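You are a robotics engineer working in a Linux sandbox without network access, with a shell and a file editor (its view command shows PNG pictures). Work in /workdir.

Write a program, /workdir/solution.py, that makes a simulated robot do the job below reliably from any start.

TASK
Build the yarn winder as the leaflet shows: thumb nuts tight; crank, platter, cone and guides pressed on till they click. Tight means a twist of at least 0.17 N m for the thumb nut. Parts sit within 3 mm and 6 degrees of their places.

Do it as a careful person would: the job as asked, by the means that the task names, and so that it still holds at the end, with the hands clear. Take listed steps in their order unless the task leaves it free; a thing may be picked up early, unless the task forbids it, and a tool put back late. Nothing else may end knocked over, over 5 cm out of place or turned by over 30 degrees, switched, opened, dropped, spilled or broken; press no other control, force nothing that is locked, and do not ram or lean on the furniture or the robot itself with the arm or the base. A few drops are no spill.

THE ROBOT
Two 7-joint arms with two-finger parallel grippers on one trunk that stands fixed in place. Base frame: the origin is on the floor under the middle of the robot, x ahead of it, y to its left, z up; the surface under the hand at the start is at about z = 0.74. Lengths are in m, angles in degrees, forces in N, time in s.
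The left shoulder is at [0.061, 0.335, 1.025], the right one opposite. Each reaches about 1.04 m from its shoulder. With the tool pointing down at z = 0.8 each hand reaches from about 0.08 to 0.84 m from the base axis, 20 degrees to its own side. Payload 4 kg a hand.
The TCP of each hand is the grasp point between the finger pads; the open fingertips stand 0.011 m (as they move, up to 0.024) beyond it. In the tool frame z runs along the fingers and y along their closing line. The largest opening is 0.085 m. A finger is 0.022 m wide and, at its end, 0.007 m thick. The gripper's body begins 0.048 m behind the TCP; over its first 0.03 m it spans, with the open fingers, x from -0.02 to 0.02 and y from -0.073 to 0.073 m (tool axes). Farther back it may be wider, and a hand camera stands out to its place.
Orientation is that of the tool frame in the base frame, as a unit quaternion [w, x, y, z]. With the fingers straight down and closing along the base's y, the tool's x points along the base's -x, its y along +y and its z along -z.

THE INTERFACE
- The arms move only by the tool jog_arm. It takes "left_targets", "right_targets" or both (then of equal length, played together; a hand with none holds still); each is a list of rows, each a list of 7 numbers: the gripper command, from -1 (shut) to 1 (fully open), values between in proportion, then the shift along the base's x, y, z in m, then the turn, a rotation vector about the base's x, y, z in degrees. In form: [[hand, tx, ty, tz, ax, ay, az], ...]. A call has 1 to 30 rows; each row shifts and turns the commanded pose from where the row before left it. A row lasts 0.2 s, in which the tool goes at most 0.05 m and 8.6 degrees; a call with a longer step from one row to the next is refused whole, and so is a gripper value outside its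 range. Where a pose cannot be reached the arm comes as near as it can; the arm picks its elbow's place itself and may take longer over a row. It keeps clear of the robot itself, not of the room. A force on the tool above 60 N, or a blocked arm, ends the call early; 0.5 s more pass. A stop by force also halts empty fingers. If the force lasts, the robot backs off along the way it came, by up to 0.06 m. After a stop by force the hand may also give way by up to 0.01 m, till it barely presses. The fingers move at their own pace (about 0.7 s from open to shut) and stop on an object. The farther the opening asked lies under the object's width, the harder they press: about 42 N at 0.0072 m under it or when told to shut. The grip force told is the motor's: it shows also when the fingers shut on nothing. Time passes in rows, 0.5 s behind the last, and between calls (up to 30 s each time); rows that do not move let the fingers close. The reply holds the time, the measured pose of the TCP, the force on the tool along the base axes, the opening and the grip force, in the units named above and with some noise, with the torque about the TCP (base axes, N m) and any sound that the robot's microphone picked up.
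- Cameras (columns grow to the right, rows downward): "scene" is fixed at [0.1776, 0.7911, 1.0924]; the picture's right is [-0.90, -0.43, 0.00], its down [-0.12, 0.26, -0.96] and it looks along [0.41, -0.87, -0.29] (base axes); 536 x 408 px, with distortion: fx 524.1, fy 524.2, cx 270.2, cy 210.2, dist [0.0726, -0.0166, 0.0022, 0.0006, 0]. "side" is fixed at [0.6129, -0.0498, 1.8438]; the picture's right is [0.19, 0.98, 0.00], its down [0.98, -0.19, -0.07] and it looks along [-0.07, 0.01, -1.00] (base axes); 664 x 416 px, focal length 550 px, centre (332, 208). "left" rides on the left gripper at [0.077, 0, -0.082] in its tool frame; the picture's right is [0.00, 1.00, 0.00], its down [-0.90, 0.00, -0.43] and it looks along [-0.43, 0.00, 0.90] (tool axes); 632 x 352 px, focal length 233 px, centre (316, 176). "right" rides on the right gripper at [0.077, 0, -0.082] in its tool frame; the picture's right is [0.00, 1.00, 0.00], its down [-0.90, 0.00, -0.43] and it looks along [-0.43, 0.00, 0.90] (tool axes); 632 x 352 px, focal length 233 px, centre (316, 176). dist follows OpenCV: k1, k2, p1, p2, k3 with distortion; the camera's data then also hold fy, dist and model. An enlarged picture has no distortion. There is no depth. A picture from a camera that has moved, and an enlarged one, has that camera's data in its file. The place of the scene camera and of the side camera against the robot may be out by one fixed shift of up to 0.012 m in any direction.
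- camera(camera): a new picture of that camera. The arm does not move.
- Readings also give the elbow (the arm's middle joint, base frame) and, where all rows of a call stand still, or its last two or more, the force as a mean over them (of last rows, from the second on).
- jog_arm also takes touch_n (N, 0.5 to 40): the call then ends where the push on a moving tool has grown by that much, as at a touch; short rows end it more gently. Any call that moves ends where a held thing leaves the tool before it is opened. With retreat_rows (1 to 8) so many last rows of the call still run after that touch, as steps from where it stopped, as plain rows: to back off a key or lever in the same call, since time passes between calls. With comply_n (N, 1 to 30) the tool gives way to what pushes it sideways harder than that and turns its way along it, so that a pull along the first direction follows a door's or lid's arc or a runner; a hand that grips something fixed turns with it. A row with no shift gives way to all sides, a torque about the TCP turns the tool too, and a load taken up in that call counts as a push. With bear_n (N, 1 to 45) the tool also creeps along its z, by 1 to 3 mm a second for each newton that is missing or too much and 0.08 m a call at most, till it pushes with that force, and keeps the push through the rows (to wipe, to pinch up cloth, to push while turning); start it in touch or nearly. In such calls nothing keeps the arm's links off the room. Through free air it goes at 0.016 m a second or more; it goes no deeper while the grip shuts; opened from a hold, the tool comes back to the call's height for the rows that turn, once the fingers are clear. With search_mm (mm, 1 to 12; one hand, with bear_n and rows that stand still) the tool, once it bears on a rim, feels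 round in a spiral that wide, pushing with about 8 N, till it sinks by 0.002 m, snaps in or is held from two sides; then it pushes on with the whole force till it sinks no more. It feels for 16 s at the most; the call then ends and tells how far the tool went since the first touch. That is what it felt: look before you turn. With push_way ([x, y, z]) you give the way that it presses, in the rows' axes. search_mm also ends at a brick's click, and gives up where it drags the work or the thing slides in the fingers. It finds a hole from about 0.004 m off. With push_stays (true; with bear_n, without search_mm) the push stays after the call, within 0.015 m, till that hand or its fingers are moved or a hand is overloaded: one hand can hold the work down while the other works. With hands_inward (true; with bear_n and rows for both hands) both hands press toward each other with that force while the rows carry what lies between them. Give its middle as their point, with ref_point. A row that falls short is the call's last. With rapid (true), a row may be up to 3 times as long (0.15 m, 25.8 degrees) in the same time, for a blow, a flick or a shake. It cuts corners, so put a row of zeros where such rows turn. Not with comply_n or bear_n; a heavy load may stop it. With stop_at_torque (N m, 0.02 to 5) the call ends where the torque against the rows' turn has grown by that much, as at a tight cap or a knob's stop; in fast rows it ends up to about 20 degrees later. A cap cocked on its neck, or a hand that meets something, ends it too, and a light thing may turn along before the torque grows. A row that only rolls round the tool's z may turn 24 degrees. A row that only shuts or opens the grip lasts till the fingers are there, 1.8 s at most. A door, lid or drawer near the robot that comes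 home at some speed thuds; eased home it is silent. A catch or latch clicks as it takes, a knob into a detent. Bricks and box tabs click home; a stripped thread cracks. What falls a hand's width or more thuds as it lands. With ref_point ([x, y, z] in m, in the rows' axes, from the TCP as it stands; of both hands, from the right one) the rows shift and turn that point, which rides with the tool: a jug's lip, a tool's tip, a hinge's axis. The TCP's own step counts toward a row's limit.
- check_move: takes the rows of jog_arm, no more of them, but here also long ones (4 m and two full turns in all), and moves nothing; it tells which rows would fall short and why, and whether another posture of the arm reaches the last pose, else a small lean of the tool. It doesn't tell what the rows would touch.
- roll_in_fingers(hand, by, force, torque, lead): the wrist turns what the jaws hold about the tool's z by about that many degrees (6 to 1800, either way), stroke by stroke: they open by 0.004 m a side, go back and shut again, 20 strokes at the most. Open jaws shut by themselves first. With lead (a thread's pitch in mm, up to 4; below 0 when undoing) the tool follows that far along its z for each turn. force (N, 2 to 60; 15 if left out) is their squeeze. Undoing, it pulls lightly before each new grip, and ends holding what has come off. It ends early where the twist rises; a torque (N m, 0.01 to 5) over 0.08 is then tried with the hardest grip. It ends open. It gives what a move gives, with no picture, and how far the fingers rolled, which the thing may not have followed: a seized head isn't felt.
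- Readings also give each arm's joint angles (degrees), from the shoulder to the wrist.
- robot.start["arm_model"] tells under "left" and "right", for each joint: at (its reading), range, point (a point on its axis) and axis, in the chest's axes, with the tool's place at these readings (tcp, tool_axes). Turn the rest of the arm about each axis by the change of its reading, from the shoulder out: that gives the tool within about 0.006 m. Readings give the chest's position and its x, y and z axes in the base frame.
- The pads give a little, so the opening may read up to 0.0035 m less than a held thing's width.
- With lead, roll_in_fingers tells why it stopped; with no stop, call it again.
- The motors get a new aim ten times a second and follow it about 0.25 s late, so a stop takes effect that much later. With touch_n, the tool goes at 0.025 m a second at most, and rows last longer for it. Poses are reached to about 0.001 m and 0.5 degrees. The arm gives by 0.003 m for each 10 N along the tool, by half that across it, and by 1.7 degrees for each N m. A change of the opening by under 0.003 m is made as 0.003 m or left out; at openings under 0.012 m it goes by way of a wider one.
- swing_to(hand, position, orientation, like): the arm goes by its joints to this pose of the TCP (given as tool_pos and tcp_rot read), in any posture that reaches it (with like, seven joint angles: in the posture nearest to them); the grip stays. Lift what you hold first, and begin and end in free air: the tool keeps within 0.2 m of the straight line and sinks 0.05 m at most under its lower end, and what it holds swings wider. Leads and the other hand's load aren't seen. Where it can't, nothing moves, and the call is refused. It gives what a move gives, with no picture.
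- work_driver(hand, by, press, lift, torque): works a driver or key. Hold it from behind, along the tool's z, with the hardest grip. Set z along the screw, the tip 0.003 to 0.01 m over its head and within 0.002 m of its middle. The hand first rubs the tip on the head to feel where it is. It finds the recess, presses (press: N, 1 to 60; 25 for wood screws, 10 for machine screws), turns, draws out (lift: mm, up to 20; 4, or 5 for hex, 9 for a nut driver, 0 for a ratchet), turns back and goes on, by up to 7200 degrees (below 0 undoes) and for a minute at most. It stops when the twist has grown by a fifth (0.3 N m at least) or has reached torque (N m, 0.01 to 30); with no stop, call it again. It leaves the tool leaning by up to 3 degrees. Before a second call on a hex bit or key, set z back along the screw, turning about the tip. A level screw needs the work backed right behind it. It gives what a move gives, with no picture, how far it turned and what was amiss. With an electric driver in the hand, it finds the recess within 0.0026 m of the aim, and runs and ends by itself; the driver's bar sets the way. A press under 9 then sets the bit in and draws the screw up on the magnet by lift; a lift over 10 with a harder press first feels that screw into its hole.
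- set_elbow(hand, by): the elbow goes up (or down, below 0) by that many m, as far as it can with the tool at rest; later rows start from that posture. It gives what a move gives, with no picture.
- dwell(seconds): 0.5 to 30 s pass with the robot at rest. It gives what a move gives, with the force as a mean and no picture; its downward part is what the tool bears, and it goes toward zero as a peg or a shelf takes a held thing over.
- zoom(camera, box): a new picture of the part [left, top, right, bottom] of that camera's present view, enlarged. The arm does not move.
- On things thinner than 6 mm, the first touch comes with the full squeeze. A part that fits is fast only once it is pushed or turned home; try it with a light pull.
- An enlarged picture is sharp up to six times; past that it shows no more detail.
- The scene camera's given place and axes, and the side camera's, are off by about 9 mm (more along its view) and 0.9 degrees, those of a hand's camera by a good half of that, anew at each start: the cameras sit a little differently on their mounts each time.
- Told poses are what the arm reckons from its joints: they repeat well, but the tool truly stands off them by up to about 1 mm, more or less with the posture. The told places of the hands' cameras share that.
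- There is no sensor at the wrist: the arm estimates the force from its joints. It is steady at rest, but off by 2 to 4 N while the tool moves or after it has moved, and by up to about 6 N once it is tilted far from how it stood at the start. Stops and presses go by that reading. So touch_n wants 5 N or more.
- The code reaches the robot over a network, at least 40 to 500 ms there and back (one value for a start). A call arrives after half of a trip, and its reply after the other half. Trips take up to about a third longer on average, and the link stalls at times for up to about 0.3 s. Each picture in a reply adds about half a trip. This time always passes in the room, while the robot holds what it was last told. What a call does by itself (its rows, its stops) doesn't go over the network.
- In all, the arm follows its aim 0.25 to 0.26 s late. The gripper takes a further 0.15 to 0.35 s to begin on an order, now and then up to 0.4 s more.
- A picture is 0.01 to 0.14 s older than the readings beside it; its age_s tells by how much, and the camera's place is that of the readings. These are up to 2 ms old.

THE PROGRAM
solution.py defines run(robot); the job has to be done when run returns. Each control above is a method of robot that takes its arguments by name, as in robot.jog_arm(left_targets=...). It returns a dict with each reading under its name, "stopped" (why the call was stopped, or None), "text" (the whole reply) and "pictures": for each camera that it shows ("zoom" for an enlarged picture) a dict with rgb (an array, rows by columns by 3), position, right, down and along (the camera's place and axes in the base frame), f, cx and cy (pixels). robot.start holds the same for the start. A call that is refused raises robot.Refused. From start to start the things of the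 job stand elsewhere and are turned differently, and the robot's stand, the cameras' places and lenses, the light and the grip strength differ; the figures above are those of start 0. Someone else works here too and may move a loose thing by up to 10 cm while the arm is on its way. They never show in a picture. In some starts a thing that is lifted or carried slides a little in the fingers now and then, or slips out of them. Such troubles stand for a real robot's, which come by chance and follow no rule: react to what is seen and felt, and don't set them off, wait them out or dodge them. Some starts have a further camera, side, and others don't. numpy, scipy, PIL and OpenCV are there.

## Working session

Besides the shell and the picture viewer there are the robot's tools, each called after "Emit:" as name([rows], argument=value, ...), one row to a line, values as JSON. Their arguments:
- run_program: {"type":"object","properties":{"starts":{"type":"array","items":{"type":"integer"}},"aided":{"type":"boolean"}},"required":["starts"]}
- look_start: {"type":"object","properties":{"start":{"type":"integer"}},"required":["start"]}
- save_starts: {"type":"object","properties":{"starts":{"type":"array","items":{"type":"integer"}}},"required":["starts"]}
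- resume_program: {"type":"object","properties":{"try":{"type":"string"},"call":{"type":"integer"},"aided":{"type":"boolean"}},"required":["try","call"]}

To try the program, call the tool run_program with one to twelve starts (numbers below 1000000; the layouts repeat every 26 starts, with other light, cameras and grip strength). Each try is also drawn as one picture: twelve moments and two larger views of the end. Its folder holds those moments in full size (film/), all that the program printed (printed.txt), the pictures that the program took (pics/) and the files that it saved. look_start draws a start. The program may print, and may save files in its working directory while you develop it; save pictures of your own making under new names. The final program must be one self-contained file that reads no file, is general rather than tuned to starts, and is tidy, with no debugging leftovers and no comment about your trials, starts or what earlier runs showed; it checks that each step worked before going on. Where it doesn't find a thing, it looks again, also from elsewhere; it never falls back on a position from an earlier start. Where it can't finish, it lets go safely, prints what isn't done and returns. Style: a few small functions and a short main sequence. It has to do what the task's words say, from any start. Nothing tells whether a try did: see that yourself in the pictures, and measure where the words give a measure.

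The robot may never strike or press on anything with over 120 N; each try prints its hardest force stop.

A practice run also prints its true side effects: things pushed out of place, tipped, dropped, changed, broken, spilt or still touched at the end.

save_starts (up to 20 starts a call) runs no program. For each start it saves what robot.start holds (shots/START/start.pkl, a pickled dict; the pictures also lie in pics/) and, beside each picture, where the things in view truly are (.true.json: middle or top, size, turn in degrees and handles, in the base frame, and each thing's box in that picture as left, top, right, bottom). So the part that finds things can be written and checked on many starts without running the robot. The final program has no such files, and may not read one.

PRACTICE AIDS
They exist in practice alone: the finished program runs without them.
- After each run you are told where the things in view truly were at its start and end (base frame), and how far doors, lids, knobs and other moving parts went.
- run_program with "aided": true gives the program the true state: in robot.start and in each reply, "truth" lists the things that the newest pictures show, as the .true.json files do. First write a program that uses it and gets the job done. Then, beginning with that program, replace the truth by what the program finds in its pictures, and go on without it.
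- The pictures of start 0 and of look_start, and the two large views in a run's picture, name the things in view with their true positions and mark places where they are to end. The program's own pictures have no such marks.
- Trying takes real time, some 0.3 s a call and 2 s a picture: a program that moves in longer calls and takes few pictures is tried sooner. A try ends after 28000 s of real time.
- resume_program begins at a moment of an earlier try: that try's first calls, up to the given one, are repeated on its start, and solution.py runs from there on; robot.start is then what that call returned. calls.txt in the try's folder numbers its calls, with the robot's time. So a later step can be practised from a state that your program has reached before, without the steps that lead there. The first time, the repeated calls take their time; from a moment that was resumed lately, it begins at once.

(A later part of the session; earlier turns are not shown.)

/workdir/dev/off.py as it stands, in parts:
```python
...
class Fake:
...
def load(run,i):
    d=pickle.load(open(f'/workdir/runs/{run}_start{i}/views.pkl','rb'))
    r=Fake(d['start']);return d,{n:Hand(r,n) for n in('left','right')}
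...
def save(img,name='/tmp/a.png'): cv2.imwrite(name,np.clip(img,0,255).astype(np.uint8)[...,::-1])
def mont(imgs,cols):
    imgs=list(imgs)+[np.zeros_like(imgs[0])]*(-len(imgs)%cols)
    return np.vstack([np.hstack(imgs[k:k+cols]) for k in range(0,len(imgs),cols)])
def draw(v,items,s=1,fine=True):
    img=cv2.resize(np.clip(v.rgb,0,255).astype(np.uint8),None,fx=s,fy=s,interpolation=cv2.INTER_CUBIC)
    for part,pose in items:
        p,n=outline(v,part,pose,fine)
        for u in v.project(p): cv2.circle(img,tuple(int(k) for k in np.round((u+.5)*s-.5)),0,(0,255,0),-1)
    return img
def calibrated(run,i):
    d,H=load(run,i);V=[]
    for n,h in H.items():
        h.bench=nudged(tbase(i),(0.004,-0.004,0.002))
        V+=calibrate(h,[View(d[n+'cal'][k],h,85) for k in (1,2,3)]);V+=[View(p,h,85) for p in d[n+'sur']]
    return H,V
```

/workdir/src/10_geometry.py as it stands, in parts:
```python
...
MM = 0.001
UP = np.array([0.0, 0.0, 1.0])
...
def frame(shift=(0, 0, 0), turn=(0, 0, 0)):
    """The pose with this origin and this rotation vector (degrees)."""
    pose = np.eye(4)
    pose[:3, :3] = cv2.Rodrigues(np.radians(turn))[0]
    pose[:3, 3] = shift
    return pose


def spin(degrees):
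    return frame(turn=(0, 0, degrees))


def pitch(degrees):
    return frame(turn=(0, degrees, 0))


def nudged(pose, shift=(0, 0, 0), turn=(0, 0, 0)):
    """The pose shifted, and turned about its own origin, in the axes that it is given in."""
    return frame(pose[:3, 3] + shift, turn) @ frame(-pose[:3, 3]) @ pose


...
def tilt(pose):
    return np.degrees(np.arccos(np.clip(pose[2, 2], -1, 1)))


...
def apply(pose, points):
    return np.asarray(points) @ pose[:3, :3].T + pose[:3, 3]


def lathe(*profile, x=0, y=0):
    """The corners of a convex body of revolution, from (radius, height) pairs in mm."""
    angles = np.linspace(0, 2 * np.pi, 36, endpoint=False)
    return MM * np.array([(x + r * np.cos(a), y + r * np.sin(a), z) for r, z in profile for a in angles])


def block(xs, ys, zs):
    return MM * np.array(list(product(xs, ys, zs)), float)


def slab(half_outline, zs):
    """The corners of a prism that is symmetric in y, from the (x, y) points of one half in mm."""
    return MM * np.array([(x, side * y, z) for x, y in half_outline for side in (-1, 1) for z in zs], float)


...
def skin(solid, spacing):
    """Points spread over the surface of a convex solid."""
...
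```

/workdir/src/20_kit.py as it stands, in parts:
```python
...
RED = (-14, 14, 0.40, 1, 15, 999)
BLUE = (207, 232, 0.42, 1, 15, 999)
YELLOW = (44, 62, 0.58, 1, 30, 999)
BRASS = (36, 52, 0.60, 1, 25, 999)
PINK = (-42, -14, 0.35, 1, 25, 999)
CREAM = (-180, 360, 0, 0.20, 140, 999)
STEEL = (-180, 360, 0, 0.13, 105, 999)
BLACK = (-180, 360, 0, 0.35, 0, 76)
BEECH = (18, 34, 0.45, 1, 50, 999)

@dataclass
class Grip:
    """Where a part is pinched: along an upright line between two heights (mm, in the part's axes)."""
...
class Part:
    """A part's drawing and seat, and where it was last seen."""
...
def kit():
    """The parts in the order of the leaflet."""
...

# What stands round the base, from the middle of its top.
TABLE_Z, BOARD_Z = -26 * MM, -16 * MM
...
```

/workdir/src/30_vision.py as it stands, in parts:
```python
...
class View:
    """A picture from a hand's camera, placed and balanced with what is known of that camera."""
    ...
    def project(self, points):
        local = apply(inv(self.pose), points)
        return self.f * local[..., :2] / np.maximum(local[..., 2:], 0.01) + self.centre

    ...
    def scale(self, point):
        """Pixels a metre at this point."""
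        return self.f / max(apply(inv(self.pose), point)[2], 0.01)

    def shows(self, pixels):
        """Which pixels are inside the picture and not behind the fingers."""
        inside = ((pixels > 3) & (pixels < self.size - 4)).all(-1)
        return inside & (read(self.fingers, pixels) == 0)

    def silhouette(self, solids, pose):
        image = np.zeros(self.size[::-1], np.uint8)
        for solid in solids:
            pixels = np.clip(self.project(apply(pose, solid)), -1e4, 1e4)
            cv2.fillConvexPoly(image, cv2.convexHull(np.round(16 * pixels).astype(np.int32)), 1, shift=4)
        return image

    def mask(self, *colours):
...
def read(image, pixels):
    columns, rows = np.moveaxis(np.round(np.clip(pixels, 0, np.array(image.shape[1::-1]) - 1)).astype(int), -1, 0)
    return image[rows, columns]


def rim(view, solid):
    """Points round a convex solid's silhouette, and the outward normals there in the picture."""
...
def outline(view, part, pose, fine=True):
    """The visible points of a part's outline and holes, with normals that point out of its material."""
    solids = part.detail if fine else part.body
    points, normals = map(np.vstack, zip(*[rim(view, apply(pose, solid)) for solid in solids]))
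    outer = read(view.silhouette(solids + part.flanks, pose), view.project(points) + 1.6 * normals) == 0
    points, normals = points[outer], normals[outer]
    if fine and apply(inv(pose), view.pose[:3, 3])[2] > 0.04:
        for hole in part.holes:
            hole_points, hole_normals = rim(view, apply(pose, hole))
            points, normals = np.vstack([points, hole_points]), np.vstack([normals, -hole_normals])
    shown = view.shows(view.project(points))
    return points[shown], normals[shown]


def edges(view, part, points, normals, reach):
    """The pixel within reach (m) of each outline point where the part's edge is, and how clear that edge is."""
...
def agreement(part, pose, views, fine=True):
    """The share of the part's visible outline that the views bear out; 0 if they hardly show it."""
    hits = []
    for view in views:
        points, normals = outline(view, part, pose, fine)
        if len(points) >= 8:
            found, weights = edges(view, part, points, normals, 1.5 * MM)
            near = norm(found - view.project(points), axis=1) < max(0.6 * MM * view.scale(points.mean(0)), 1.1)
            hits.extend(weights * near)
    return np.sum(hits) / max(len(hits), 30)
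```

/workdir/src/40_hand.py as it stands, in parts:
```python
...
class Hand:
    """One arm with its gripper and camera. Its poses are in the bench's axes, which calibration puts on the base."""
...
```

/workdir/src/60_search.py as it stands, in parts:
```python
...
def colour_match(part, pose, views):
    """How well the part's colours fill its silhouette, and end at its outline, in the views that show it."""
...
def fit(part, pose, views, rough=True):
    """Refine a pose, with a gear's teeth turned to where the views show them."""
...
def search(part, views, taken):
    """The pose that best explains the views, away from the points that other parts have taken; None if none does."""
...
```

View /tmp/a.png

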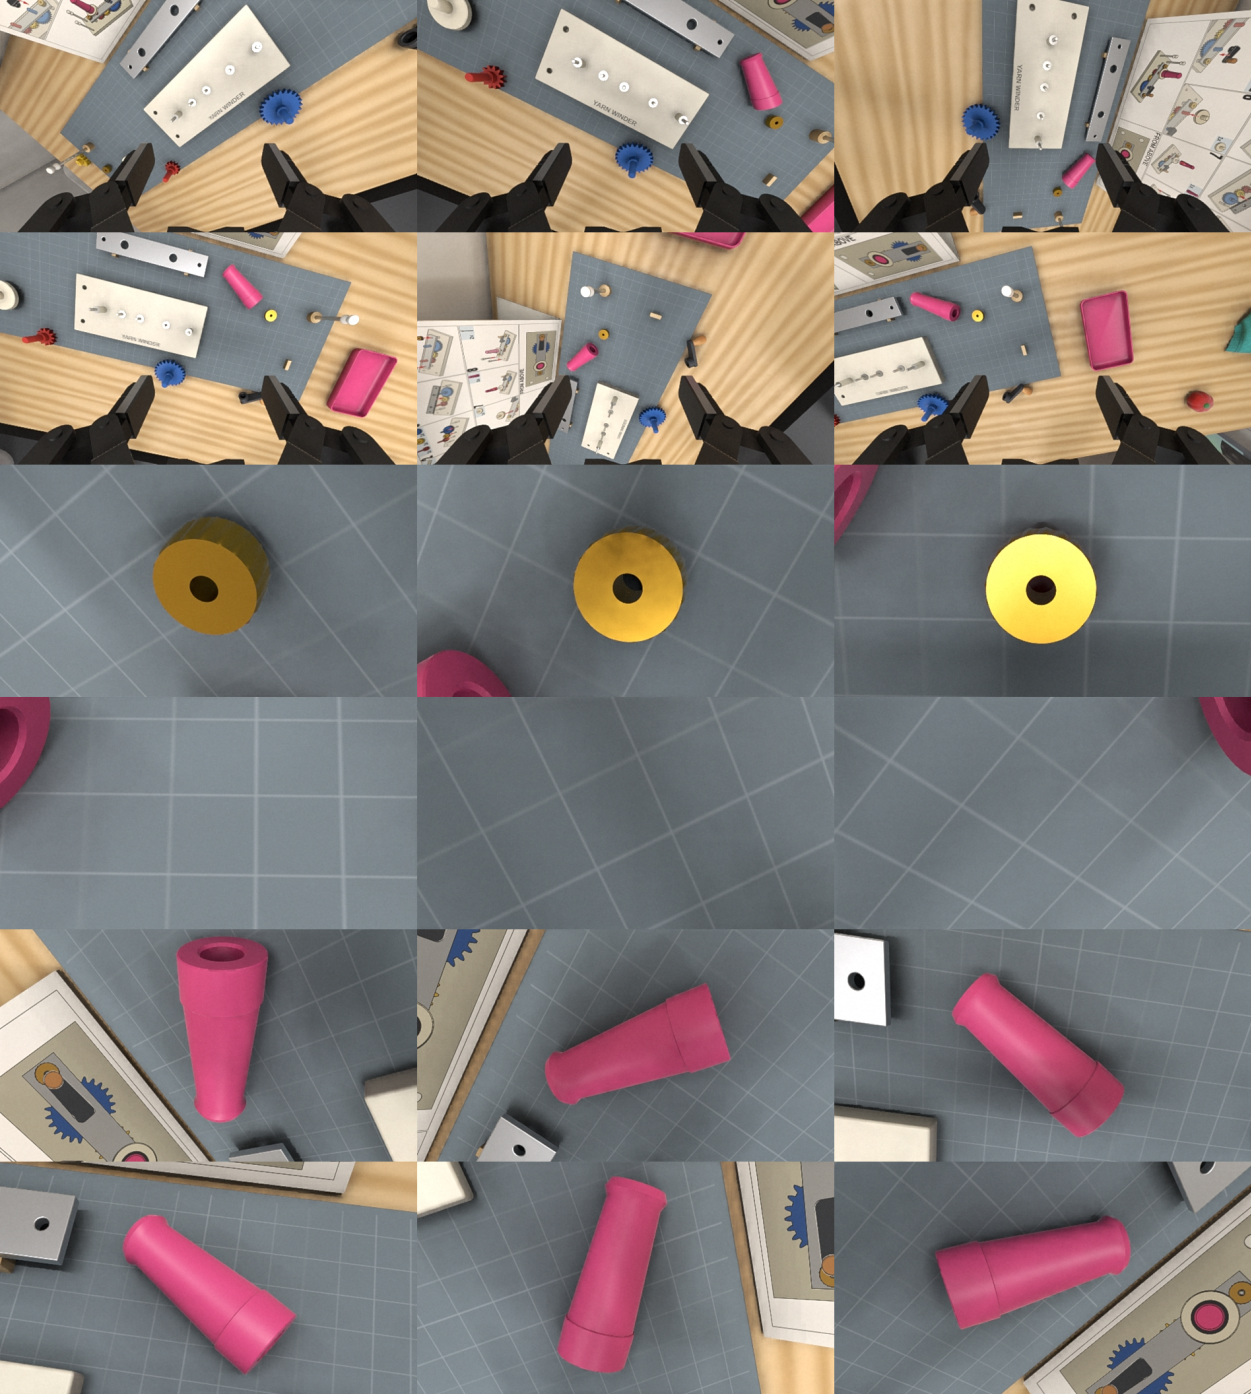

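```bash
cd /workdir && cat >> dev/off.py <<'EOF'
def close(run,i):
    d=pickle.load(open(f'/workdir/runs/{run}_start{i}/views.pkl','rb'))
    H={n:Hand(Fake(d['start']),n) for n in('left','right')}
    for n,h in H.items(): h.bench,h.mount,h.gain=d['cal'][n]
    V={k:[View(p,H[n],85) for n,p in d[k]] for k in d if k in d['poses'] or k=='survey'}
    return d,H,V
EOF
cat > /tmp/t.py <<'EOF'
exec(open('/workdir/dev/off.py').read())
ims=[]
P={p.name:p for p in kit()}
for i,name in [a.split(':') for a in sys.argv[1:]]:
    d,H,V=close('007',int(i));part=[p for n,p in P.items() if name in n][0];vs=V[part.name]
    pose=fit(part,d['poses'][part.name],vs);print(part.name,pose[:3,3],tilt(pose),agreement(part,pose,vs))
    ims+=[draw(v,[(part,pose)])[:,106:526] for v in (vs*2)[:6]]
save(mont(ims,3))
EOF
python3 /tmp/t.py 0:crank 2:crank
```

```text
crank [-0.0468 -0.3287 -0.0051] 89.33681517467338 0.60525024
crank [-0.1469 -0.2994 -0.0158] 69.88558325536752 0.5830258
```

View /tmp/a.png

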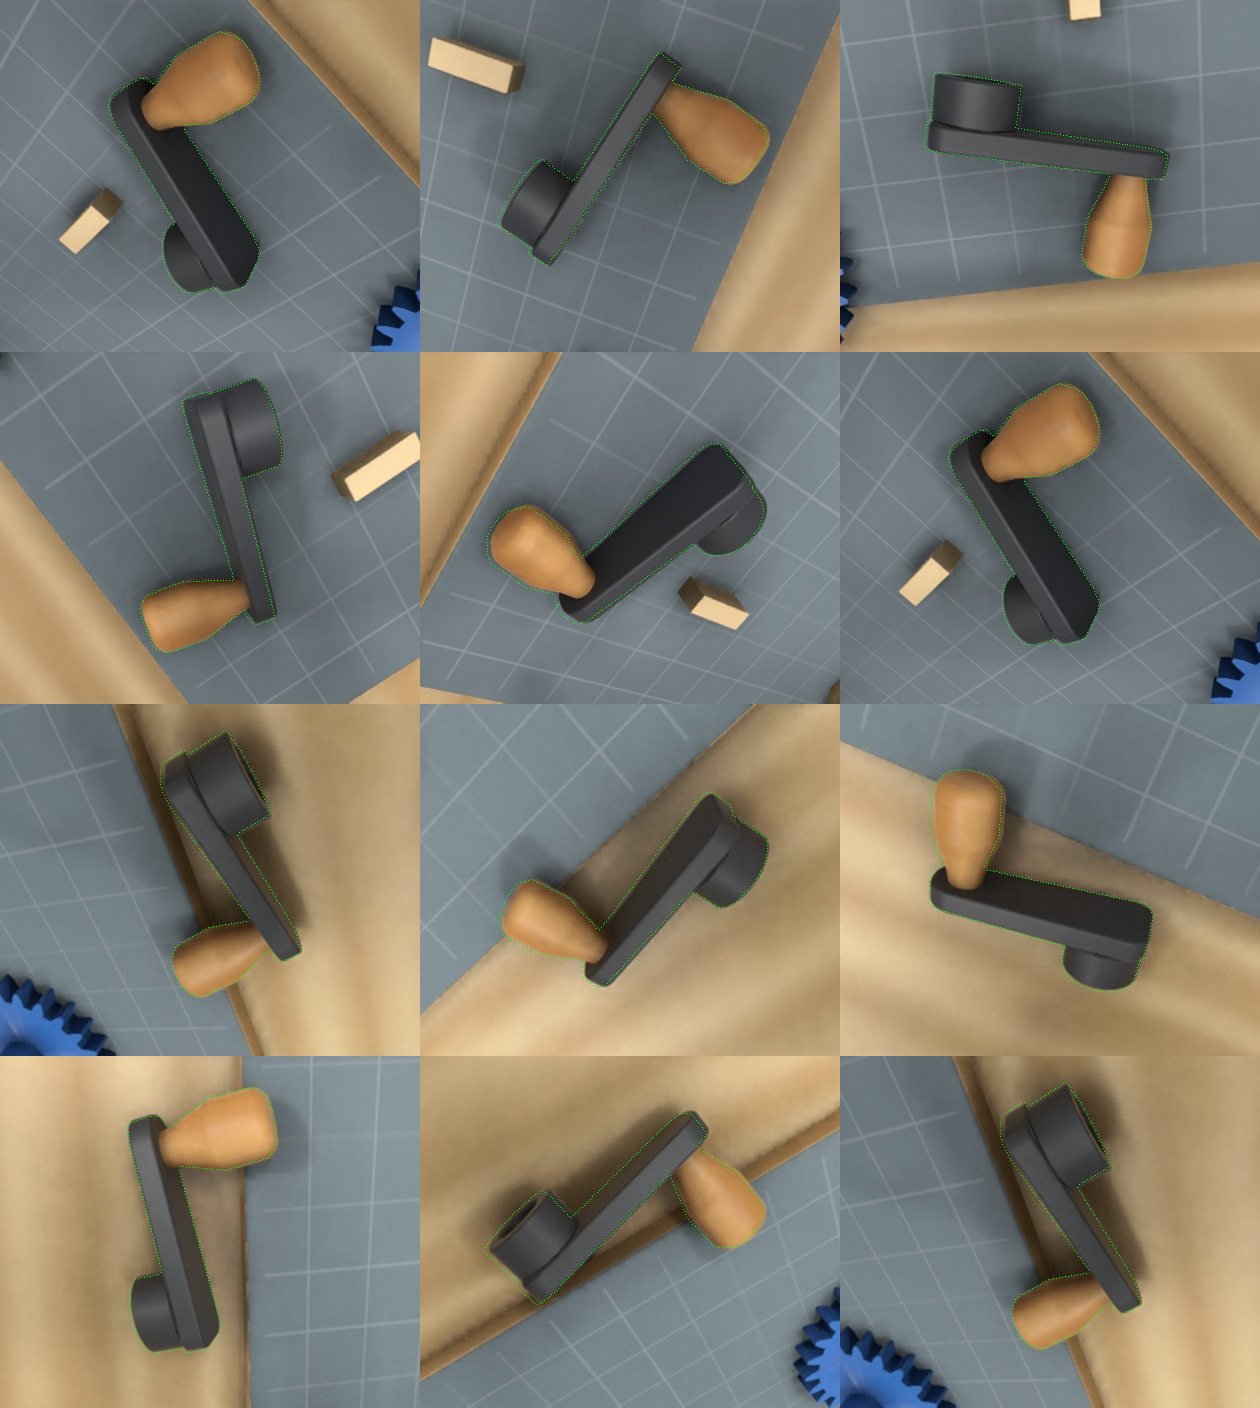

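```bash
cd /workdir && cat > dev/dims.py <<'EOF'
exec(open('/workdir/dev/off.py').read())
from scipy.sparse import lil_matrix
def gearm(teeth,shaft):
    r=1.5*teeth
    def f(q):
        tooth=slab([(r-3.6,q['w0']),(r,q['w1']),(r+q['tip'],q['w2'])],(0,q['th']))
        top=[lathe((q['hub'],0),(q['hub'],q['hh']-q['hc']),(q['hub']-q['hc'],q['hh']))]+[lathe((q['sr'],0),(q['sr'],q['sh']-q['sc']),(q['sr']-q['sc'],q['sh']))]*shaft
        return [lathe((r-q['root'],0),(r-q['root'],q['th']))]+[apply(spin(360*k/teeth),tooth) for k in range(teeth)]+top,([] if shaft else [lathe((q['bore'],q['hh']))])
    return f,dict(w0=2.5,w1=1.85,w2=.7,tip=2.6,th=10,root=3.3,hub=10.2,hh=19.8,hc=.4,sr=7,sh=50,sc=1,bore=3.2)
M={'idler':gearm(14,0),'small':gearm(12,1),'large':gearm(24,1),
 'nut':(lambda q:([lathe((q['r'],0),(q['r'],q['h']))],[lathe((q['b'],q['h']))]),dict(r=12.1,h=13,b=3.2)),
 'plate':(None,None),
 'crank':(lambda q:([lathe((q['hr'],0),(q['hr'],q['hh'])),slab([(q['x0'],q['y0']),(q['x1'],q['y1']),(q['x2'],q['y2']),(q['x3'],q['y3']),(q['x4'],q['y4'])],(q['hh'],q['ah'])),
     lathe((q['k0'],q['ah']),(q['k1'],q['z1']),(q['k2'],q['z2']),(q['k3'],q['z3']),x=q['kx'])],[]),
     dict(hr=11.8,hh=12.5,x0=-12,y0=6,x1=-6,y1=12,x2=49,y2=8.5,x3=53,y3=7,x4=55,y4=4,ah=19,k0=4.5,k1=9.7,z1=35,k2=9.3,z2=47,k3=6.5,z3=50,kx=46)),
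 'platter':(lambda q:([lathe((q['r'],q['z0']),(q['r'],q['z1']),(q['r2'],q['z2'])),lathe((q['s'],20),(q['s'],q['z3']),(q['s2'],38)),lathe((q['h'],q['zb']),(q['h'],14))],[]),
     dict(r=30,z0=13.5,z1=19.6,r2=29,z2=20.6,s=9,z3=36,s2=8,h=12,zb=0)),
 'cone':(lambda q:([lathe((q['r0'],0),(q['r0'],q['z0'])),lathe((q['r1'],q['z0']),(q['r2'],q['z2'])),lathe((q['r2'],q['z2']),(q['r3'],q['z3']),(q['r5'],q['z5']),(q['r4'],q['z4']))],[]),
     dict(r0=19,z0=17.7,r1=18.2,r2=13.5,z2=81.6,r3=15.5,z3=85.6,r5=15,z5=88,r4=13.1,z4=90)),
 'guide':(lambda q:([lathe((q['n'],q['zn']),(q['r1'],q['z1']),(q['r1'],q['z2']),(q['rt'],107)),lathe((q['rb'],q['zb']),(q['r2'],q['z3']),(q['r2'],q['z4']),(q['n'],q['zn'])),lathe((q['rod'],16),(q['rod'],q['zb']))],[]),
     dict(n=5.2,zn=97,r1=8.2,z1=102,z2=105,rt=6.5,rb=6,zb=86,r2=8.2,z3=88.5,z4=91.5,rod=4)),
}
M['plate']=(lambda q:([block((-q['w'],q['w']),(-q['l'],q['l']),(0,q['t']))],[lathe((q[r],q['t']),y=q[y]) for y,r in(('y0','a'),('y1','b'),('y2','b'),('y3','a'))]),dict(w=20,l=110,t=6,a=3.6,b=7.7,y0=-96,y1=-42,y2=55,y3=96))
key=sys.argv[1];f,q0=M[key];K=list(q0);P=kit();obs=[]
for i in (0,2,12,15):
    d,H,V=close('007',i)
    for part in P:
        if key in part.name and part.name in V and not(key=='plate' and 'platter' in part.name):
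            vs=V[part.name]
            pose=search(part,vs,[]) if key in('nut','platter') else fit(part,d['poses'][part.name],vs)
            if pose is None: print('none',i,part.name);continue
            vs=[v for v in vs if colour_match(part,pose,[v])>.3 or key=='plate']
            print(i,part.name,pose[:3,3],round(tilt(pose),1),round(agreement(part,pose,vs),2),len(vs));obs.append([part,pose,vs])
q=np.array([q0[k] for k in K],float);shifts=[[np.zeros(3) for v in o[2]] for o in obs]
for it in range(6):
    S,Ho=f(dict(zip(K,q)));data=[]
    for a,(part,pose,vs) in enumerate(obs):
        for b,v in enumerate(vs):
            sp=nudged(pose,shifts[a][b]*MM);sil=v.silhouette(S,sp)
            for k,s in enumerate(S+Ho):
                p,n=rim(v,apply(sp,s))
                if k<len(S): ok=read(sil,v.project(p)+1.6*n)==0
                else: ok=np.ones(len(p),bool)&(apply(inv(sp),v.pose[:3,3])[2]>.04)
                ok&=v.shows(v.project(p))
                if ok.sum()<2: continue
                p,n=p[ok],n[ok];fo,w=edges(v,part,p,n*(1 if k<len(S) else -1),(1.5 if it<3 else .8)*MM);data.append((a,b,k,n,fo,w))
    idx={};
    for a,o in enumerate(obs):
        for b in range(len(o[2])): idx[a,b]=len(K)+6*len(obs)+3*len(idx)
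    N=len(K)+6*len(obs)+3*len(idx)
    def res(dat,S2,dp,ds):
        a,b,k,n,fo,w=dat;part,pose,vs=obs[a];sp=nudged(pose,(dp[:3]+shifts[a][b]+ds)*MM,dp[3:])
        return (((vs[b].project(apply(sp,S2[k]))@n.T).max(0)-(fo*n).sum(1))/vs[b].scale(pose[:3,3])/MM)
    S0=S+Ho;SD=[sum(f(dict(zip(K,q+.05*e))),[]) for e in np.eye(len(K))];A=np.zeros((N,N));g=np.zeros(N);R=[]
    for dat in data:
        a,b=dat[:2];z6,z3=np.zeros(6),np.zeros(3);r=res(dat,S0,z6,z3)
        J=[(res(dat,s,z6,z3)-r)/.05 if not np.array_equal(s[dat[2]],S0[dat[2]]) else 0*r for s in SD];Jp=[(res(dat,S0,.05*e,z3)-r)/.05 for e in np.eye(6)]
        J=np.array(J+Jp+Jp[:3]).T;ii=np.r_[0:len(K),len(K)+6*a:len(K)+6*a+6,idx[a,b]:idx[a,b]+3]
        w=dat[5]/(1+(r/.2)**2);A[np.ix_(ii,ii)]+=J.T@(J*w[:,None]);g[ii]+=J.T@(w*r);R+=list(np.abs(r[dat[5]>.5]))
    pri=np.r_[np.full(len(K),.3),np.full(6*len(obs),.05),np.full(3*len(idx),1.)]
    cur=np.r_[q-[q0[k] for k in K],np.zeros(6*len(obs)),np.concatenate([s for x in shifts for s in x])]
    x=-np.linalg.solve(A+np.diag(pri),g+pri*cur);q+=x[:len(K)]
    for a,o in enumerate(obs):
        o[1]=nudged(o[1],x[len(K)+6*a:][:3]*MM,x[len(K)+6*a:][3:6])
        for b in range(len(o[2])): shifts[a][b]=shifts[a][b]+x[idx[a,b]:][:3]
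print(key,'res',np.mean(R).round(3),np.median(R).round(3),{k:round(float(v),2) for k,v in zip(K,q)},'shift',np.std([s for x in shifts for s in x],0))
print([round(tilt(o[1]),1) for o in obs],[round(o[1][2,3]*1e3,1) for o in obs])
S,Ho=f(dict(zip(K,q)));ims=[]
for a in range(len(obs)):
    for b in (0,2,len(obs[a][2])-1)[:3]:
        if b<len(obs[a][2]): ims.append(draw(obs[a][2][b],[(Part('x',[],S,holes=Ho),nudged(obs[a][1],shifts[a][b]*MM))])[:,106:526])
save(mont(ims[:9],3),f'/tmp/{key}.png')
EOF
(for k in idler small large nut; do python3 dev/dims.py $k; done > /tmp/d1.txt 2>&1 &  for k in plate crank platter cone guide; do python3 dev/dims.py $k; done > /tmp/d2.txt 2>&1; wait); cat /tmp/d1.txt /tmp/d2.txt
```

```text
0 idler gear [ 0.2024  0.3039 -0.0216] 14.5 0.87 5
2 idler gear [ 0.0103  0.2954 -0.0036] 164.8 0.5 5
12 idler gear [ 0.0748  0.4278 -0.0145] 18.2 0.42 6
15 idler gear [ 0.085   0.4474 -0.0198] 21.7 0.47 6
idler res 0.259 0.173 {'w0': 2.46, 'w1': 1.77, 'w2': 0.68, 'tip': 2.54, 'th': 9.54, 'root': 3.5, 'hub': 10.49, 'hh': 19.77, 'hc': 0.62, 'sr': 7.0, 'sh': 50.0, 'sc': 1.0, 'bore': 3.24} shift [0.4247 0.3927 0.2707]
[np.float64(14.0), np.float64(168.1), np.float64(15.0), np.float64(14.5)] [np.float64(-19.7), np.float64(-4.6), np.float64(-14.8), np.float64(-19.6)]
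0 small gear [-0.0407  0.4117 -0.0167] 0.1 0.93 5
2 small gear [-0.1021  0.2477 -0.0166] 0.2 0.89 5
12 small gear [-0.1064  0.3607 -0.0169] 0.2 0.89 5
15 small gear [-0.0956  0.2098 -0.0166] 0.2 0.9 5
small res 0.127 0.064 {'w0': 2.49, 'w1': 1.85, 'w2': 0.68, 'tip': 2.64, 'th': 10.09, 'root': 3.29, 'hub': 10.51, 'hh': 19.88, 'hc': 0.32, 'sr': 6.95, 'sh': 49.83, 'sc': 1.14, 'bore': 3.2} shift [0.117  0.1488 0.1525]
[np.float64(0.2), np.float64(0.2), np.float64(0.1), np.float64(0.2)] [np.float64(-16.5), np.float64(-16.7), np.float64(-17.2), np.float64(-16.6)]
0 large gear [-0.0991 -0.2395 -0.0163] 0.0 0.73 5
2 large gear [-0.0148 -0.2042 -0.0168] 0.6 0.77 6
12 large gear [-0.0652 -0.2806 -0.0158] 0.1 0.89 5
15 large gear [-0.1149 -0.0866 -0.0172] 16.0 0.84 5
large res 0.134 0.072 {'w0': 2.5, 'w1': 1.89, 'w2': 0.66, 'tip': 2.73, 'th': 10.11, 'root': 3.25, 'hub': 10.2, 'hh': 19.8, 'hc': 0.4, 'sr': 6.72, 'sh': 50.1, 'sc': 0.88, 'bore': 3.2} shift [0.3603 0.3158 0.1586]
[np.float64(0.0), np.float64(0.1), np.float64(0.1), np.float64(16.0)] [np.float64(-16.7), np.float64(-16.7), np.float64(-16.6), np.float64(-17.1)]
0 left thumb nut [ 0.1228  0.2788 -0.0159] 1.1 0.71 6
0 right thumb nut [ 0.0693 -0.4198 -0.0148] 3.2 0.5 6
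2 left thumb nut [ 0.1789  0.2887 -0.0157] 0.8 0.68 6
2 right thumb nut [ 0.0654 -0.2691 -0.0156] 1.6 0.53 5
12 left thumb nut [ 0.0041  0.428  -0.0159] 2.8 0.69 5
12 right thumb nut [ 0.0266 -0.4225 -0.0146] 1.3 0.59 6
none 15 left thumb nut
15 right thumb nut [ 0.0152  0.3905 -0.0154] 2.3 0.71 5
nut res 0.133 0.059 {'r': 12.07, 'h': 10.1, 'b': 3.32} shift [0.3342 0.2997 0.1613]
[np.float64(0.9), np.float64(1.1), np.float64(0.3), np.float64(0.6), np.float64(0.5), np.float64(0.4), np.float64(0.5)] [np.float64(-12.8), np.float64(-12.4), np.float64(-12.6), np.float64(-12.8), np.float64(-12.9), np.float64(-12.1), np.float64(-12.5)]
0 gear plate [ 0.1353 -0.0076 -0.0031] 6.7 0.62 6
12 gear plate [ 0.1348 -0.0073 -0.0019] 9.0 0.73 6
15 gear plate [ 0.1351 -0.026  -0.0032] 8.4 0.66 6
plate res 0.256 0.175 {'w': 19.71, 'l': 110.68, 't': 2.3, 'a': 3.94, 'b': 8.03, 'y0': -96.43, 'y1': -42.74, 'y2': 54.92, 'y3': 95.98} shift [0.4401 0.2258 0.3488]
[np.float64(1.5), np.float64(2.4), np.float64(1.4)] [np.float64(-0.7), np.float64(0.1), np.float64(0.1)]
0 crank [-0.0468 -0.3287 -0.0051] 89.3 0.61 5
2 crank [-0.1469 -0.2994 -0.0158] 69.9 0.63 4
12 crank [-0.0367 -0.4251 -0.0167] 30.7 0.25 2
15 crank [-0.1303 -0.2784 -0.0102] 110.4 0.89 3
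crank res 0.162 0.132 {'hr': 11.9, 'hh': 12.24, 'x0': -11.88, 'y0': 7.37, 'x1': -6.06, 'y1': 12.35, 'x2': 49.09, 'y2': 8.41, 'x3': 52.79, 'y3': 7.37, 'x4': 55.1, 'y4': 3.31, 'ah': 18.71, 'k0': 4.33, 'k1': 9.71, 'z1': 35.42, 'k2': 9.15, 'z2': 47.7, 'k3': 7.1, 'z3': 49.8, 'kx': 45.38} shift [0.3945 0.3852 0.2664]
[np.float64(89.9), np.float64(70.0), np.float64(31.6), np.float64(109.8)] [np.float64(-4.7), np.float64(-16.9), np.float64(-16.6), np.float64(-8.8)]
0 platter [-0.1242  0.0255 -0.0215] 28.2 0.75 5
2 platter [-0.0801  0.3328  0.0158] 179.2 0.96 5
12 platter [-0.1317  0.1774 -0.0258] 6.0 0.89 5
15 platter [-0.0226  0.2921 -0.0153] 5.8 0.87 5
platter res 0.168 0.125 {'r': 30.22, 'z0': 16.04, 'z1': 18.47, 'r2': 28.76, 'z2': 20.02, 's': 9.0, 'z3': 36.0, 's2': 9.61, 'h': 12.0, 'zb': 0.0} shift [0.3058 0.3025 0.2397]
[np.float64(25.5), np.float64(177.1), np.float64(1.6), np.float64(1.7)] [np.float64(-21.7), np.float64(17.6), np.float64(-26.2), np.float64(-15.6)]
0 winding cone [ 0.1751 -0.1723  0.003 ] 92.6 0.67 6
2 winding cone [ 0.1317 -0.2501  0.0034] 92.7 0.73 6
12 winding cone [ 0.0949 -0.2151 -0.0151] 0.4 0.71 6
15 winding cone [ 0.0856 -0.2337  0.0012] 91.5 0.84 6
cone res 0.134 0.112 {'r0': 19.12, 'z0': 19.1, 'r1': 18.55, 'r2': 13.33, 'z2': 81.15, 'r3': 15.59, 'z3': 85.98, 'r5': 14.78, 'z5': 87.83, 'r4': 13.58, 'z4': 90.2} shift [0.4664 0.4137 0.2559]
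[np.float64(93.0), np.float64(92.9), np.float64(0.1), np.float64(91.9)] [np.float64(3.4), np.float64(3.4), np.float64(-16.4), np.float64(2.0)]
0 far yarn guide [ 0.0961 -0.3743 -0.0164] 0.7 0.39 6
0 near yarn guide [ 0.0942  0.3747 -0.0164] 0.4 0.66 6
2 far yarn guide [ 0.0946 -0.3746 -0.0164] 0.6 0.46 6
2 near yarn guide [ 0.0946  0.375  -0.0165] 0.3 0.59 6
12 far yarn guide [ 0.0941  0.3753 -0.0166] 0.3 0.69 5
12 near yarn guide [ 0.0945 -0.3752 -0.0156] 0.5 0.43 4
15 far yarn guide [ 0.0943 -0.3762 -0.017 ] 0.2 0.64 6
guide res 0.168 0.102 {'n': 4.93, 'zn': 97.24, 'r1': 8.03, 'z1': 102.76, 'z2': 105.91, 'rt': 7.51, 'rb': 5.86, 'zb': 86.41, 'r2': 8.05, 'z3': 89.44, 'z4': 92.31, 'rod': 4.09} shift [0.3416 0.3855 0.2318]
[np.float64(0.3), np.float64(0.2), np.float64(0.0), np.float64(0.1), np.float64(0.1), np.float64(0.4), np.float64(0.1)] [np.float64(-16.9), np.float64(-16.9), np.float64(-17.0), np.float64(-17.0), np.float64(-17.1), np.float64(-16.3), np.float64(-17.4)]
```

```bash
cd /workdir && python3 - <<'EOF'
import cv2,numpy as np
a=[cv2.imread(f'/tmp/{k}.png') for k in('nut','platter','plate','idler')]
cv2.imwrite('/tmp/a.png',np.vstack([a[0][:704],a[1][:704]]))
cv2.imwrite('/tmp/b.png',np.vstack([a[2][:704],a[3][:704]]))
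EOF
```

```text
(no output)
```

View /tmp/a.png

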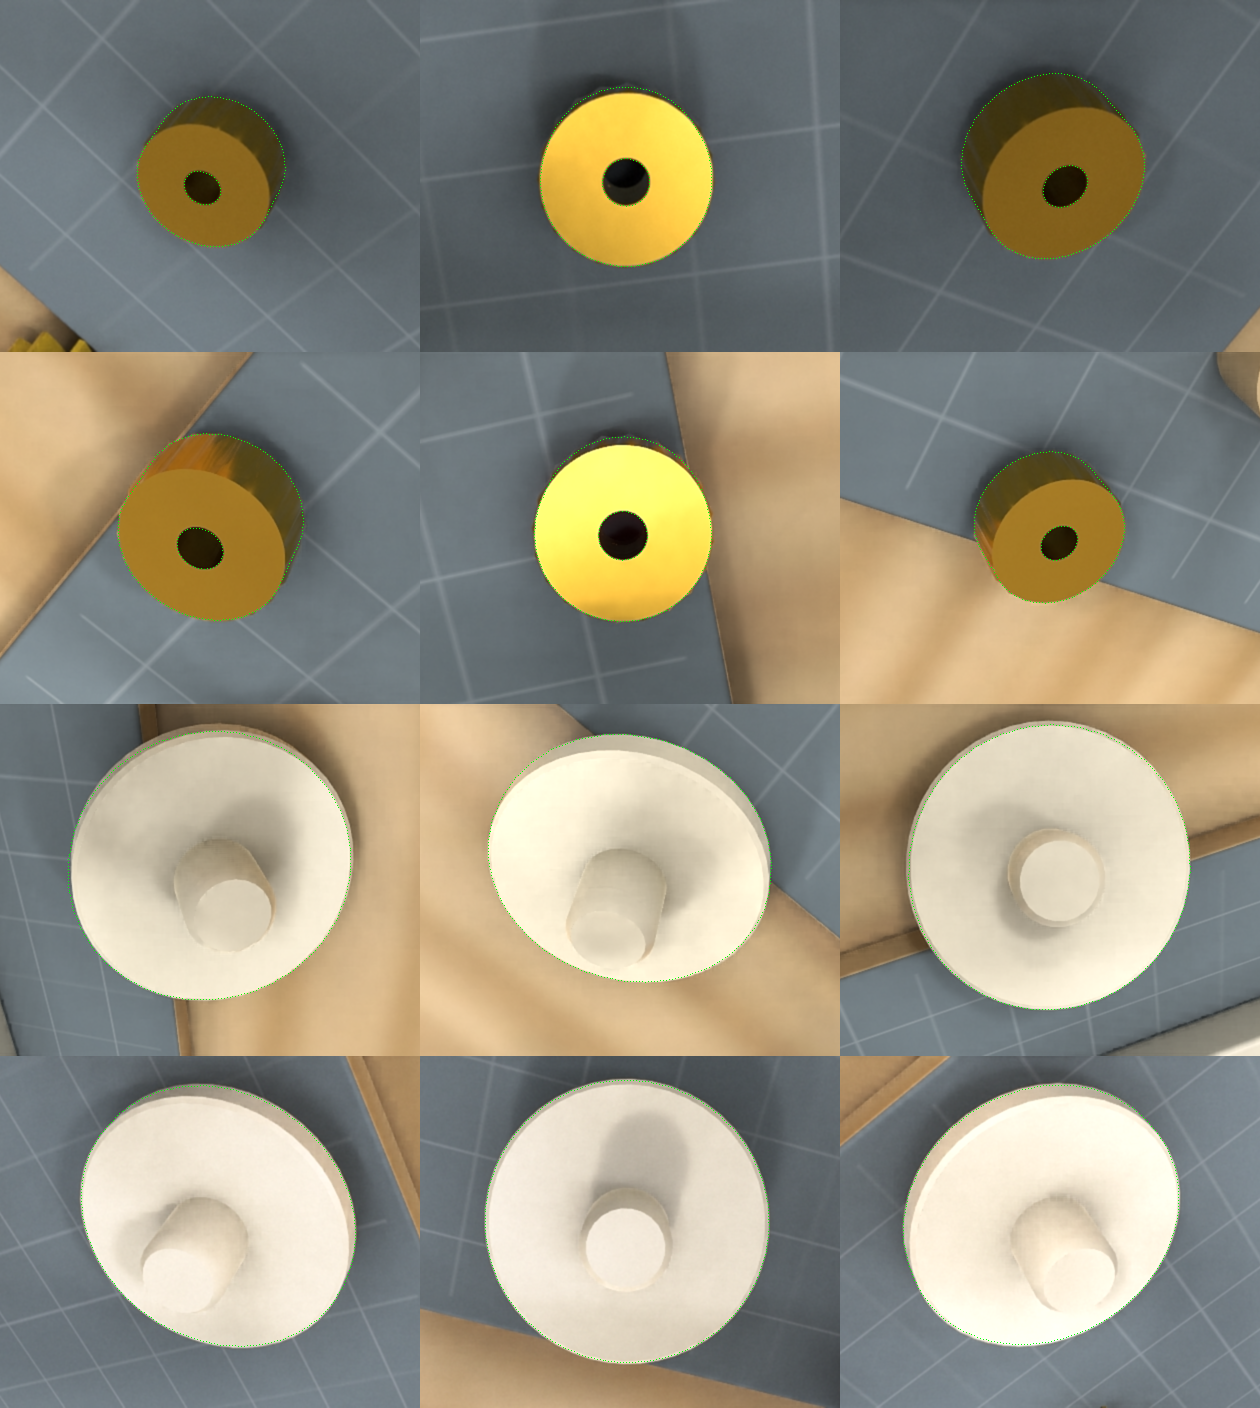

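View /tmp/b.png

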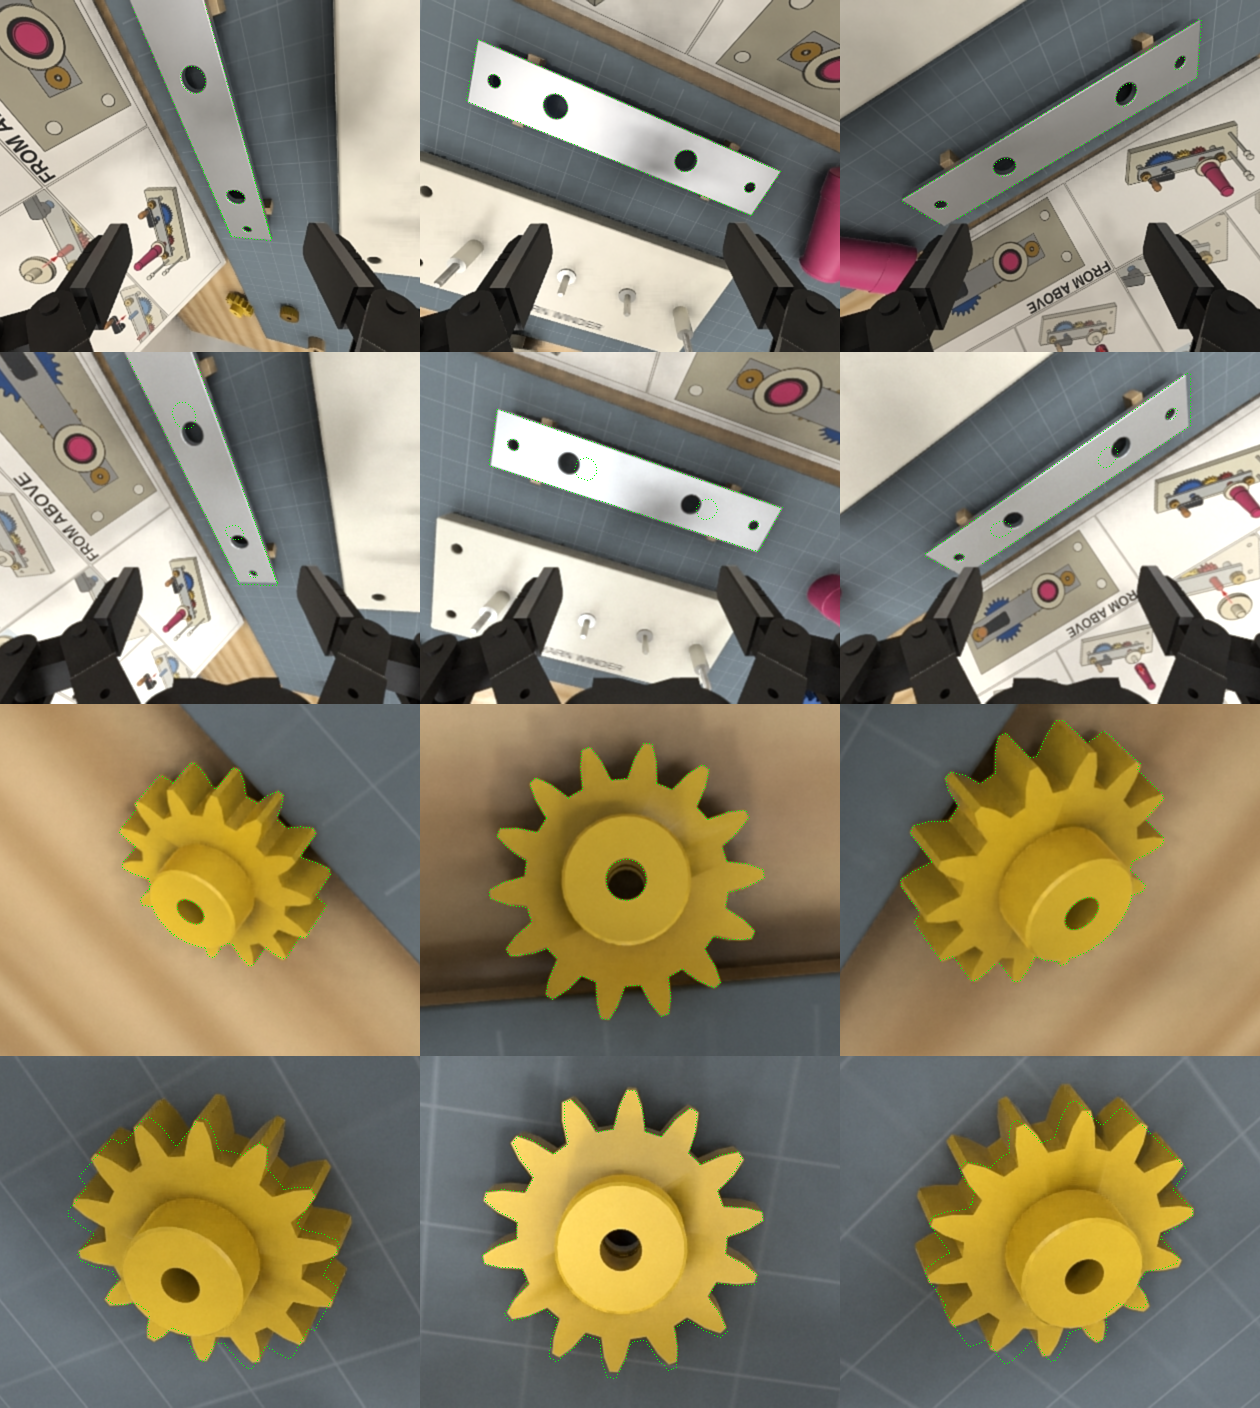

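```bash
cd /workdir && python3 - <<'EOF'
p='src/20_kit.py';s=open(p).read()
i=s.index('@dataclass\nclass Part');j=s.index('# What stands round')
s=s[:i]+'''@dataclass(eq=False)
class Part:
    """A part's drawing and seat, and where it was last seen."""
    name: str
    colours: list
    body: list  # convex solids
    grips: list = ()
    seat: np.ndarray = None  # its final pose, from the middle of the base's top
    lead_in: float = 0  # how far above its seat it meets its pin or hole
    rests: list = ()  # the ways in which it can lie, the likeliest first
    detail: list = None  # a finer drawing than the body, where there is one
    holes: list = ()  # the rims of the holes in its top
    ridges: list = ()  # other edges that show from above
    flanks: list = field(default_factory=list)  # solids against which the outline is not to be trusted
    coloured: int = None  # how many of the body's solids have the first colour, if not all
    teeth: int = 0
    round: bool = True
    pose: np.ndarray = None
    seated: bool = False

    def __post_init__(self):
        self.detail = self.detail or self.body
        self.corners = np.vstack(self.body)
        self.middle = (self.corners.min(0) + self.corners.max(0)) / 2
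        self.radius = norm(self.corners - self.middle, axis=1).max()
        self.skin = np.vstack([skin(solid, 8 * MM) for solid in self.body])
        self.marks = np.vstack([skin(solid, 5 * MM) for solid in self.body[:self.coloured]])


def tipped(*angles):
    return [pitch(angle) for angle in angles]


def place(x, y, z, angle=0):
    return frame(MM * np.array([x, y, z]), angle * UP)


def gear(name, colour, teeth, y, rests, shaft=True):
    """A gear of module 3 with a hub and, on two of them, a shaft."""
    r = 1.5 * teeth
    tooth = slab([(r - 3.5, 2.5), (r, 1.87), (r + 2.68, 0.67)], (0, 10))
    top = [lathe((10.5, 0), (10.5, 19.5), (10.1, 19.9))] + [lathe((6.95, 0), (6.95, 48.9), (5.9, 50))] * shaft
    wheel = [lathe((r - 3.28, 0), (r - 3.28, 10))] + [apply(spin(360 * k / teeth), tooth) for k in range(teeth)]
    grips = [Grip(14, (21, 49))] if shaft else [Grip(21, (11, 19.5)), Grip(2 * r + 4, (0, 10))]
    return Part(name, [colour], [lathe((r + 2, 0), (r + 2, 10))] + top, grips, place(0, y, 2), 18 * MM, rests,
                detail=wheel + top, holes=[] if shaft else [lathe((3.25, 19.9))], teeth=teeth)


def gear_plate():
    holes = [lathe((r, 6), y=y) for y, r in ((-96, 3.8), (-42, 7.8), (55, 7.8), (96, 3.8))]
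    grips = [Grip(40, (0, 6), (0, y), (90, 270)) for y in (0, -20, 20)]
    body = [block((-20, 20), (-110, 110), (0, 6))]
    return Part("gear plate", [STEEL], body, grips, place(0, -18, 22), 30 * MM, [place(0, 0, 12), place(0, 0, 0)],
                detail=[block((-20, 20), (-110, 110), (5.8, 6))], holes=holes, flanks=body, round=False)


def thumb_nut(name, y):
    return Part(name, [BRASS], [lathe((12.05, 3.9), (12.05, 14)), lathe((7, 0), (7, 4))], [Grip(24, (4, 14))],
                place(0, y, 28), 14 * MM, tipped(0, 22, 100), holes=[lathe((3.3, 14))], coloured=1)


def crank():
    hub = lathe((11.9, 0), (11.9, 12.2))
    arm = slab([(-11.9, 7.4), (-6, 12.3), (49, 8.4), (52.8, 7.4), (55.1, 3.3)], (12.2, 18.7))
    knob = lathe((4.3, 18.7), (9.7, 35.4), (9.15, 47.7), (7.1, 49.8), x=45.4)
    rests = [frame(turn=(side * angle, 0, 0)) for angle in (90, 70, 110) for side in (-1, 1)] + tipped(16)
    return Part("crank", [BLACK, BEECH], [hub, arm, knob], [Grip(24, (2, 18), spins=(0, 180)), Grip(19.2, (33, 48), (45.4, 0))],
                place(0, -60, 40, -90), 12 * MM, rests, coloured=2, round=False)


def platter():
    body = [lathe((30, 14), (30, 19), (29, 20)), lathe((9, 20), (9, 36), (8, 38)), lathe((12, 0), (12, 14))]
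    return Part("platter", [CREAM], body, [Grip(18, (21, 36))], place(0, 37, 40), 12 * MM, tipped(0, 14, 30, 141),
                ridges=[lathe((29.3, 19.8)), lathe((8, 38))])


def winding_cone():
    body = [lathe((19.1, 0), (19.1, 18.5)), lathe((18.5, 18.5), (13.3, 81.2)),
            lathe((13.3, 81.2), (15.6, 86), (14.8, 87.8), (13.6, 90.1))]
    return Part("winding cone", [PINK], body, [Grip(31, (52, 87))], place(0, 37, 60), 18 * MM, tipped(93, 0, 180))


def yarn_guide(name, x):
    head = [lathe((4.95, 97), (8, 102.5), (8, 105.7), (7.4, 106.8)), lathe((5.9, 86.2), (8, 89.2), (8, 92.1), (4.95, 97))]
    return Part(name, [CREAM], head + [lathe((4, 0), (4, 86.2))], [Grip(16, (88, 105))], place(x, 122, -12), 12 * MM,
                tipped(0, 87.5), coloured=2)


def kit():
    """The parts in the order of the leaflet."""
    return [gear("idler gear", YELLOW, 14, -2.5, tipped(0, 15, 180, 144, 90), shaft=False),
            gear("small gear", RED, 12, 37, tipped(0, 17, 104)),
            gear("large gear", BLUE, 24, -60, tipped(0, 12, 129)),
            gear_plate(), thumb_nut("left thumb nut", 78), thumb_nut("right thumb nut", -114),
            crank(), platter(), winding_cone(), yarn_guide("far yarn guide", 36), yarn_guide("near yarn guide", -36)]


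BASE = Part("base", [CREAM], [block((-59.8, 59.8), (-139.8, 139.8), (-1, -0.8))], round=False,
            holes=[lathe((4.6, -0.5), x=x, y=122) for x in (-36, 36)], flanks=[block((-60, 60), (-140, 140), (-16, -1))])

'''+s[j:]
open(p,'w').write(s)

p='src/30_vision.py';s=open(p).read()
s=s.replace('''        for hole in part.holes:
            hole_points, hole_normals = rim(view, apply(pose, hole))
            points, normals = np.vstack([points, hole_points]), np.vstack([normals, -hole_normals])
''','''        for sign, circle in [(-1, hole) for hole in part.holes] + [(1, ridge) for ridge in part.ridges]:
            more_points, more_normals = rim(view, apply(pose, circle))
            points, normals = np.vstack([points, more_points]), np.vstack([normals, sign * more_normals])
''')
s=s.replace("hits.extend(weights * near)","hits.extend(np.minimum(2 * weights, 1) * near)")
open(p,'w').write(s)
EOF
cat > /tmp/t.py <<'EOF'
exec(open('/workdir/dev/off.py').read())
ims=[]
for i in (0,1,2,3,12,15):
    H,V=calibrated('006',i)
    for v in (V[4],V[11]):
        img=np.clip(v.rgb,0,255)*.5
        for c,col in((RED,(255,0,0)),(BLUE,(0,0,255)),(BRASS,(255,128,0)),(YELLOW,(255,255,0)),(PINK,(255,0,255)),(STEEL,(0,255,255)),(CREAM,(255,255,255)),(BLACK,(0,255,0)),(BEECH,(128,0,128))): img[v.mask(c)>0]=col
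        ims.append(img)
save(cv2.resize(mont(ims,3),None,fx=.75,fy=.75,interpolation=cv2.INTER_AREA))
EOF
python3 /tmp/t.py
```

```text
(no output)
```

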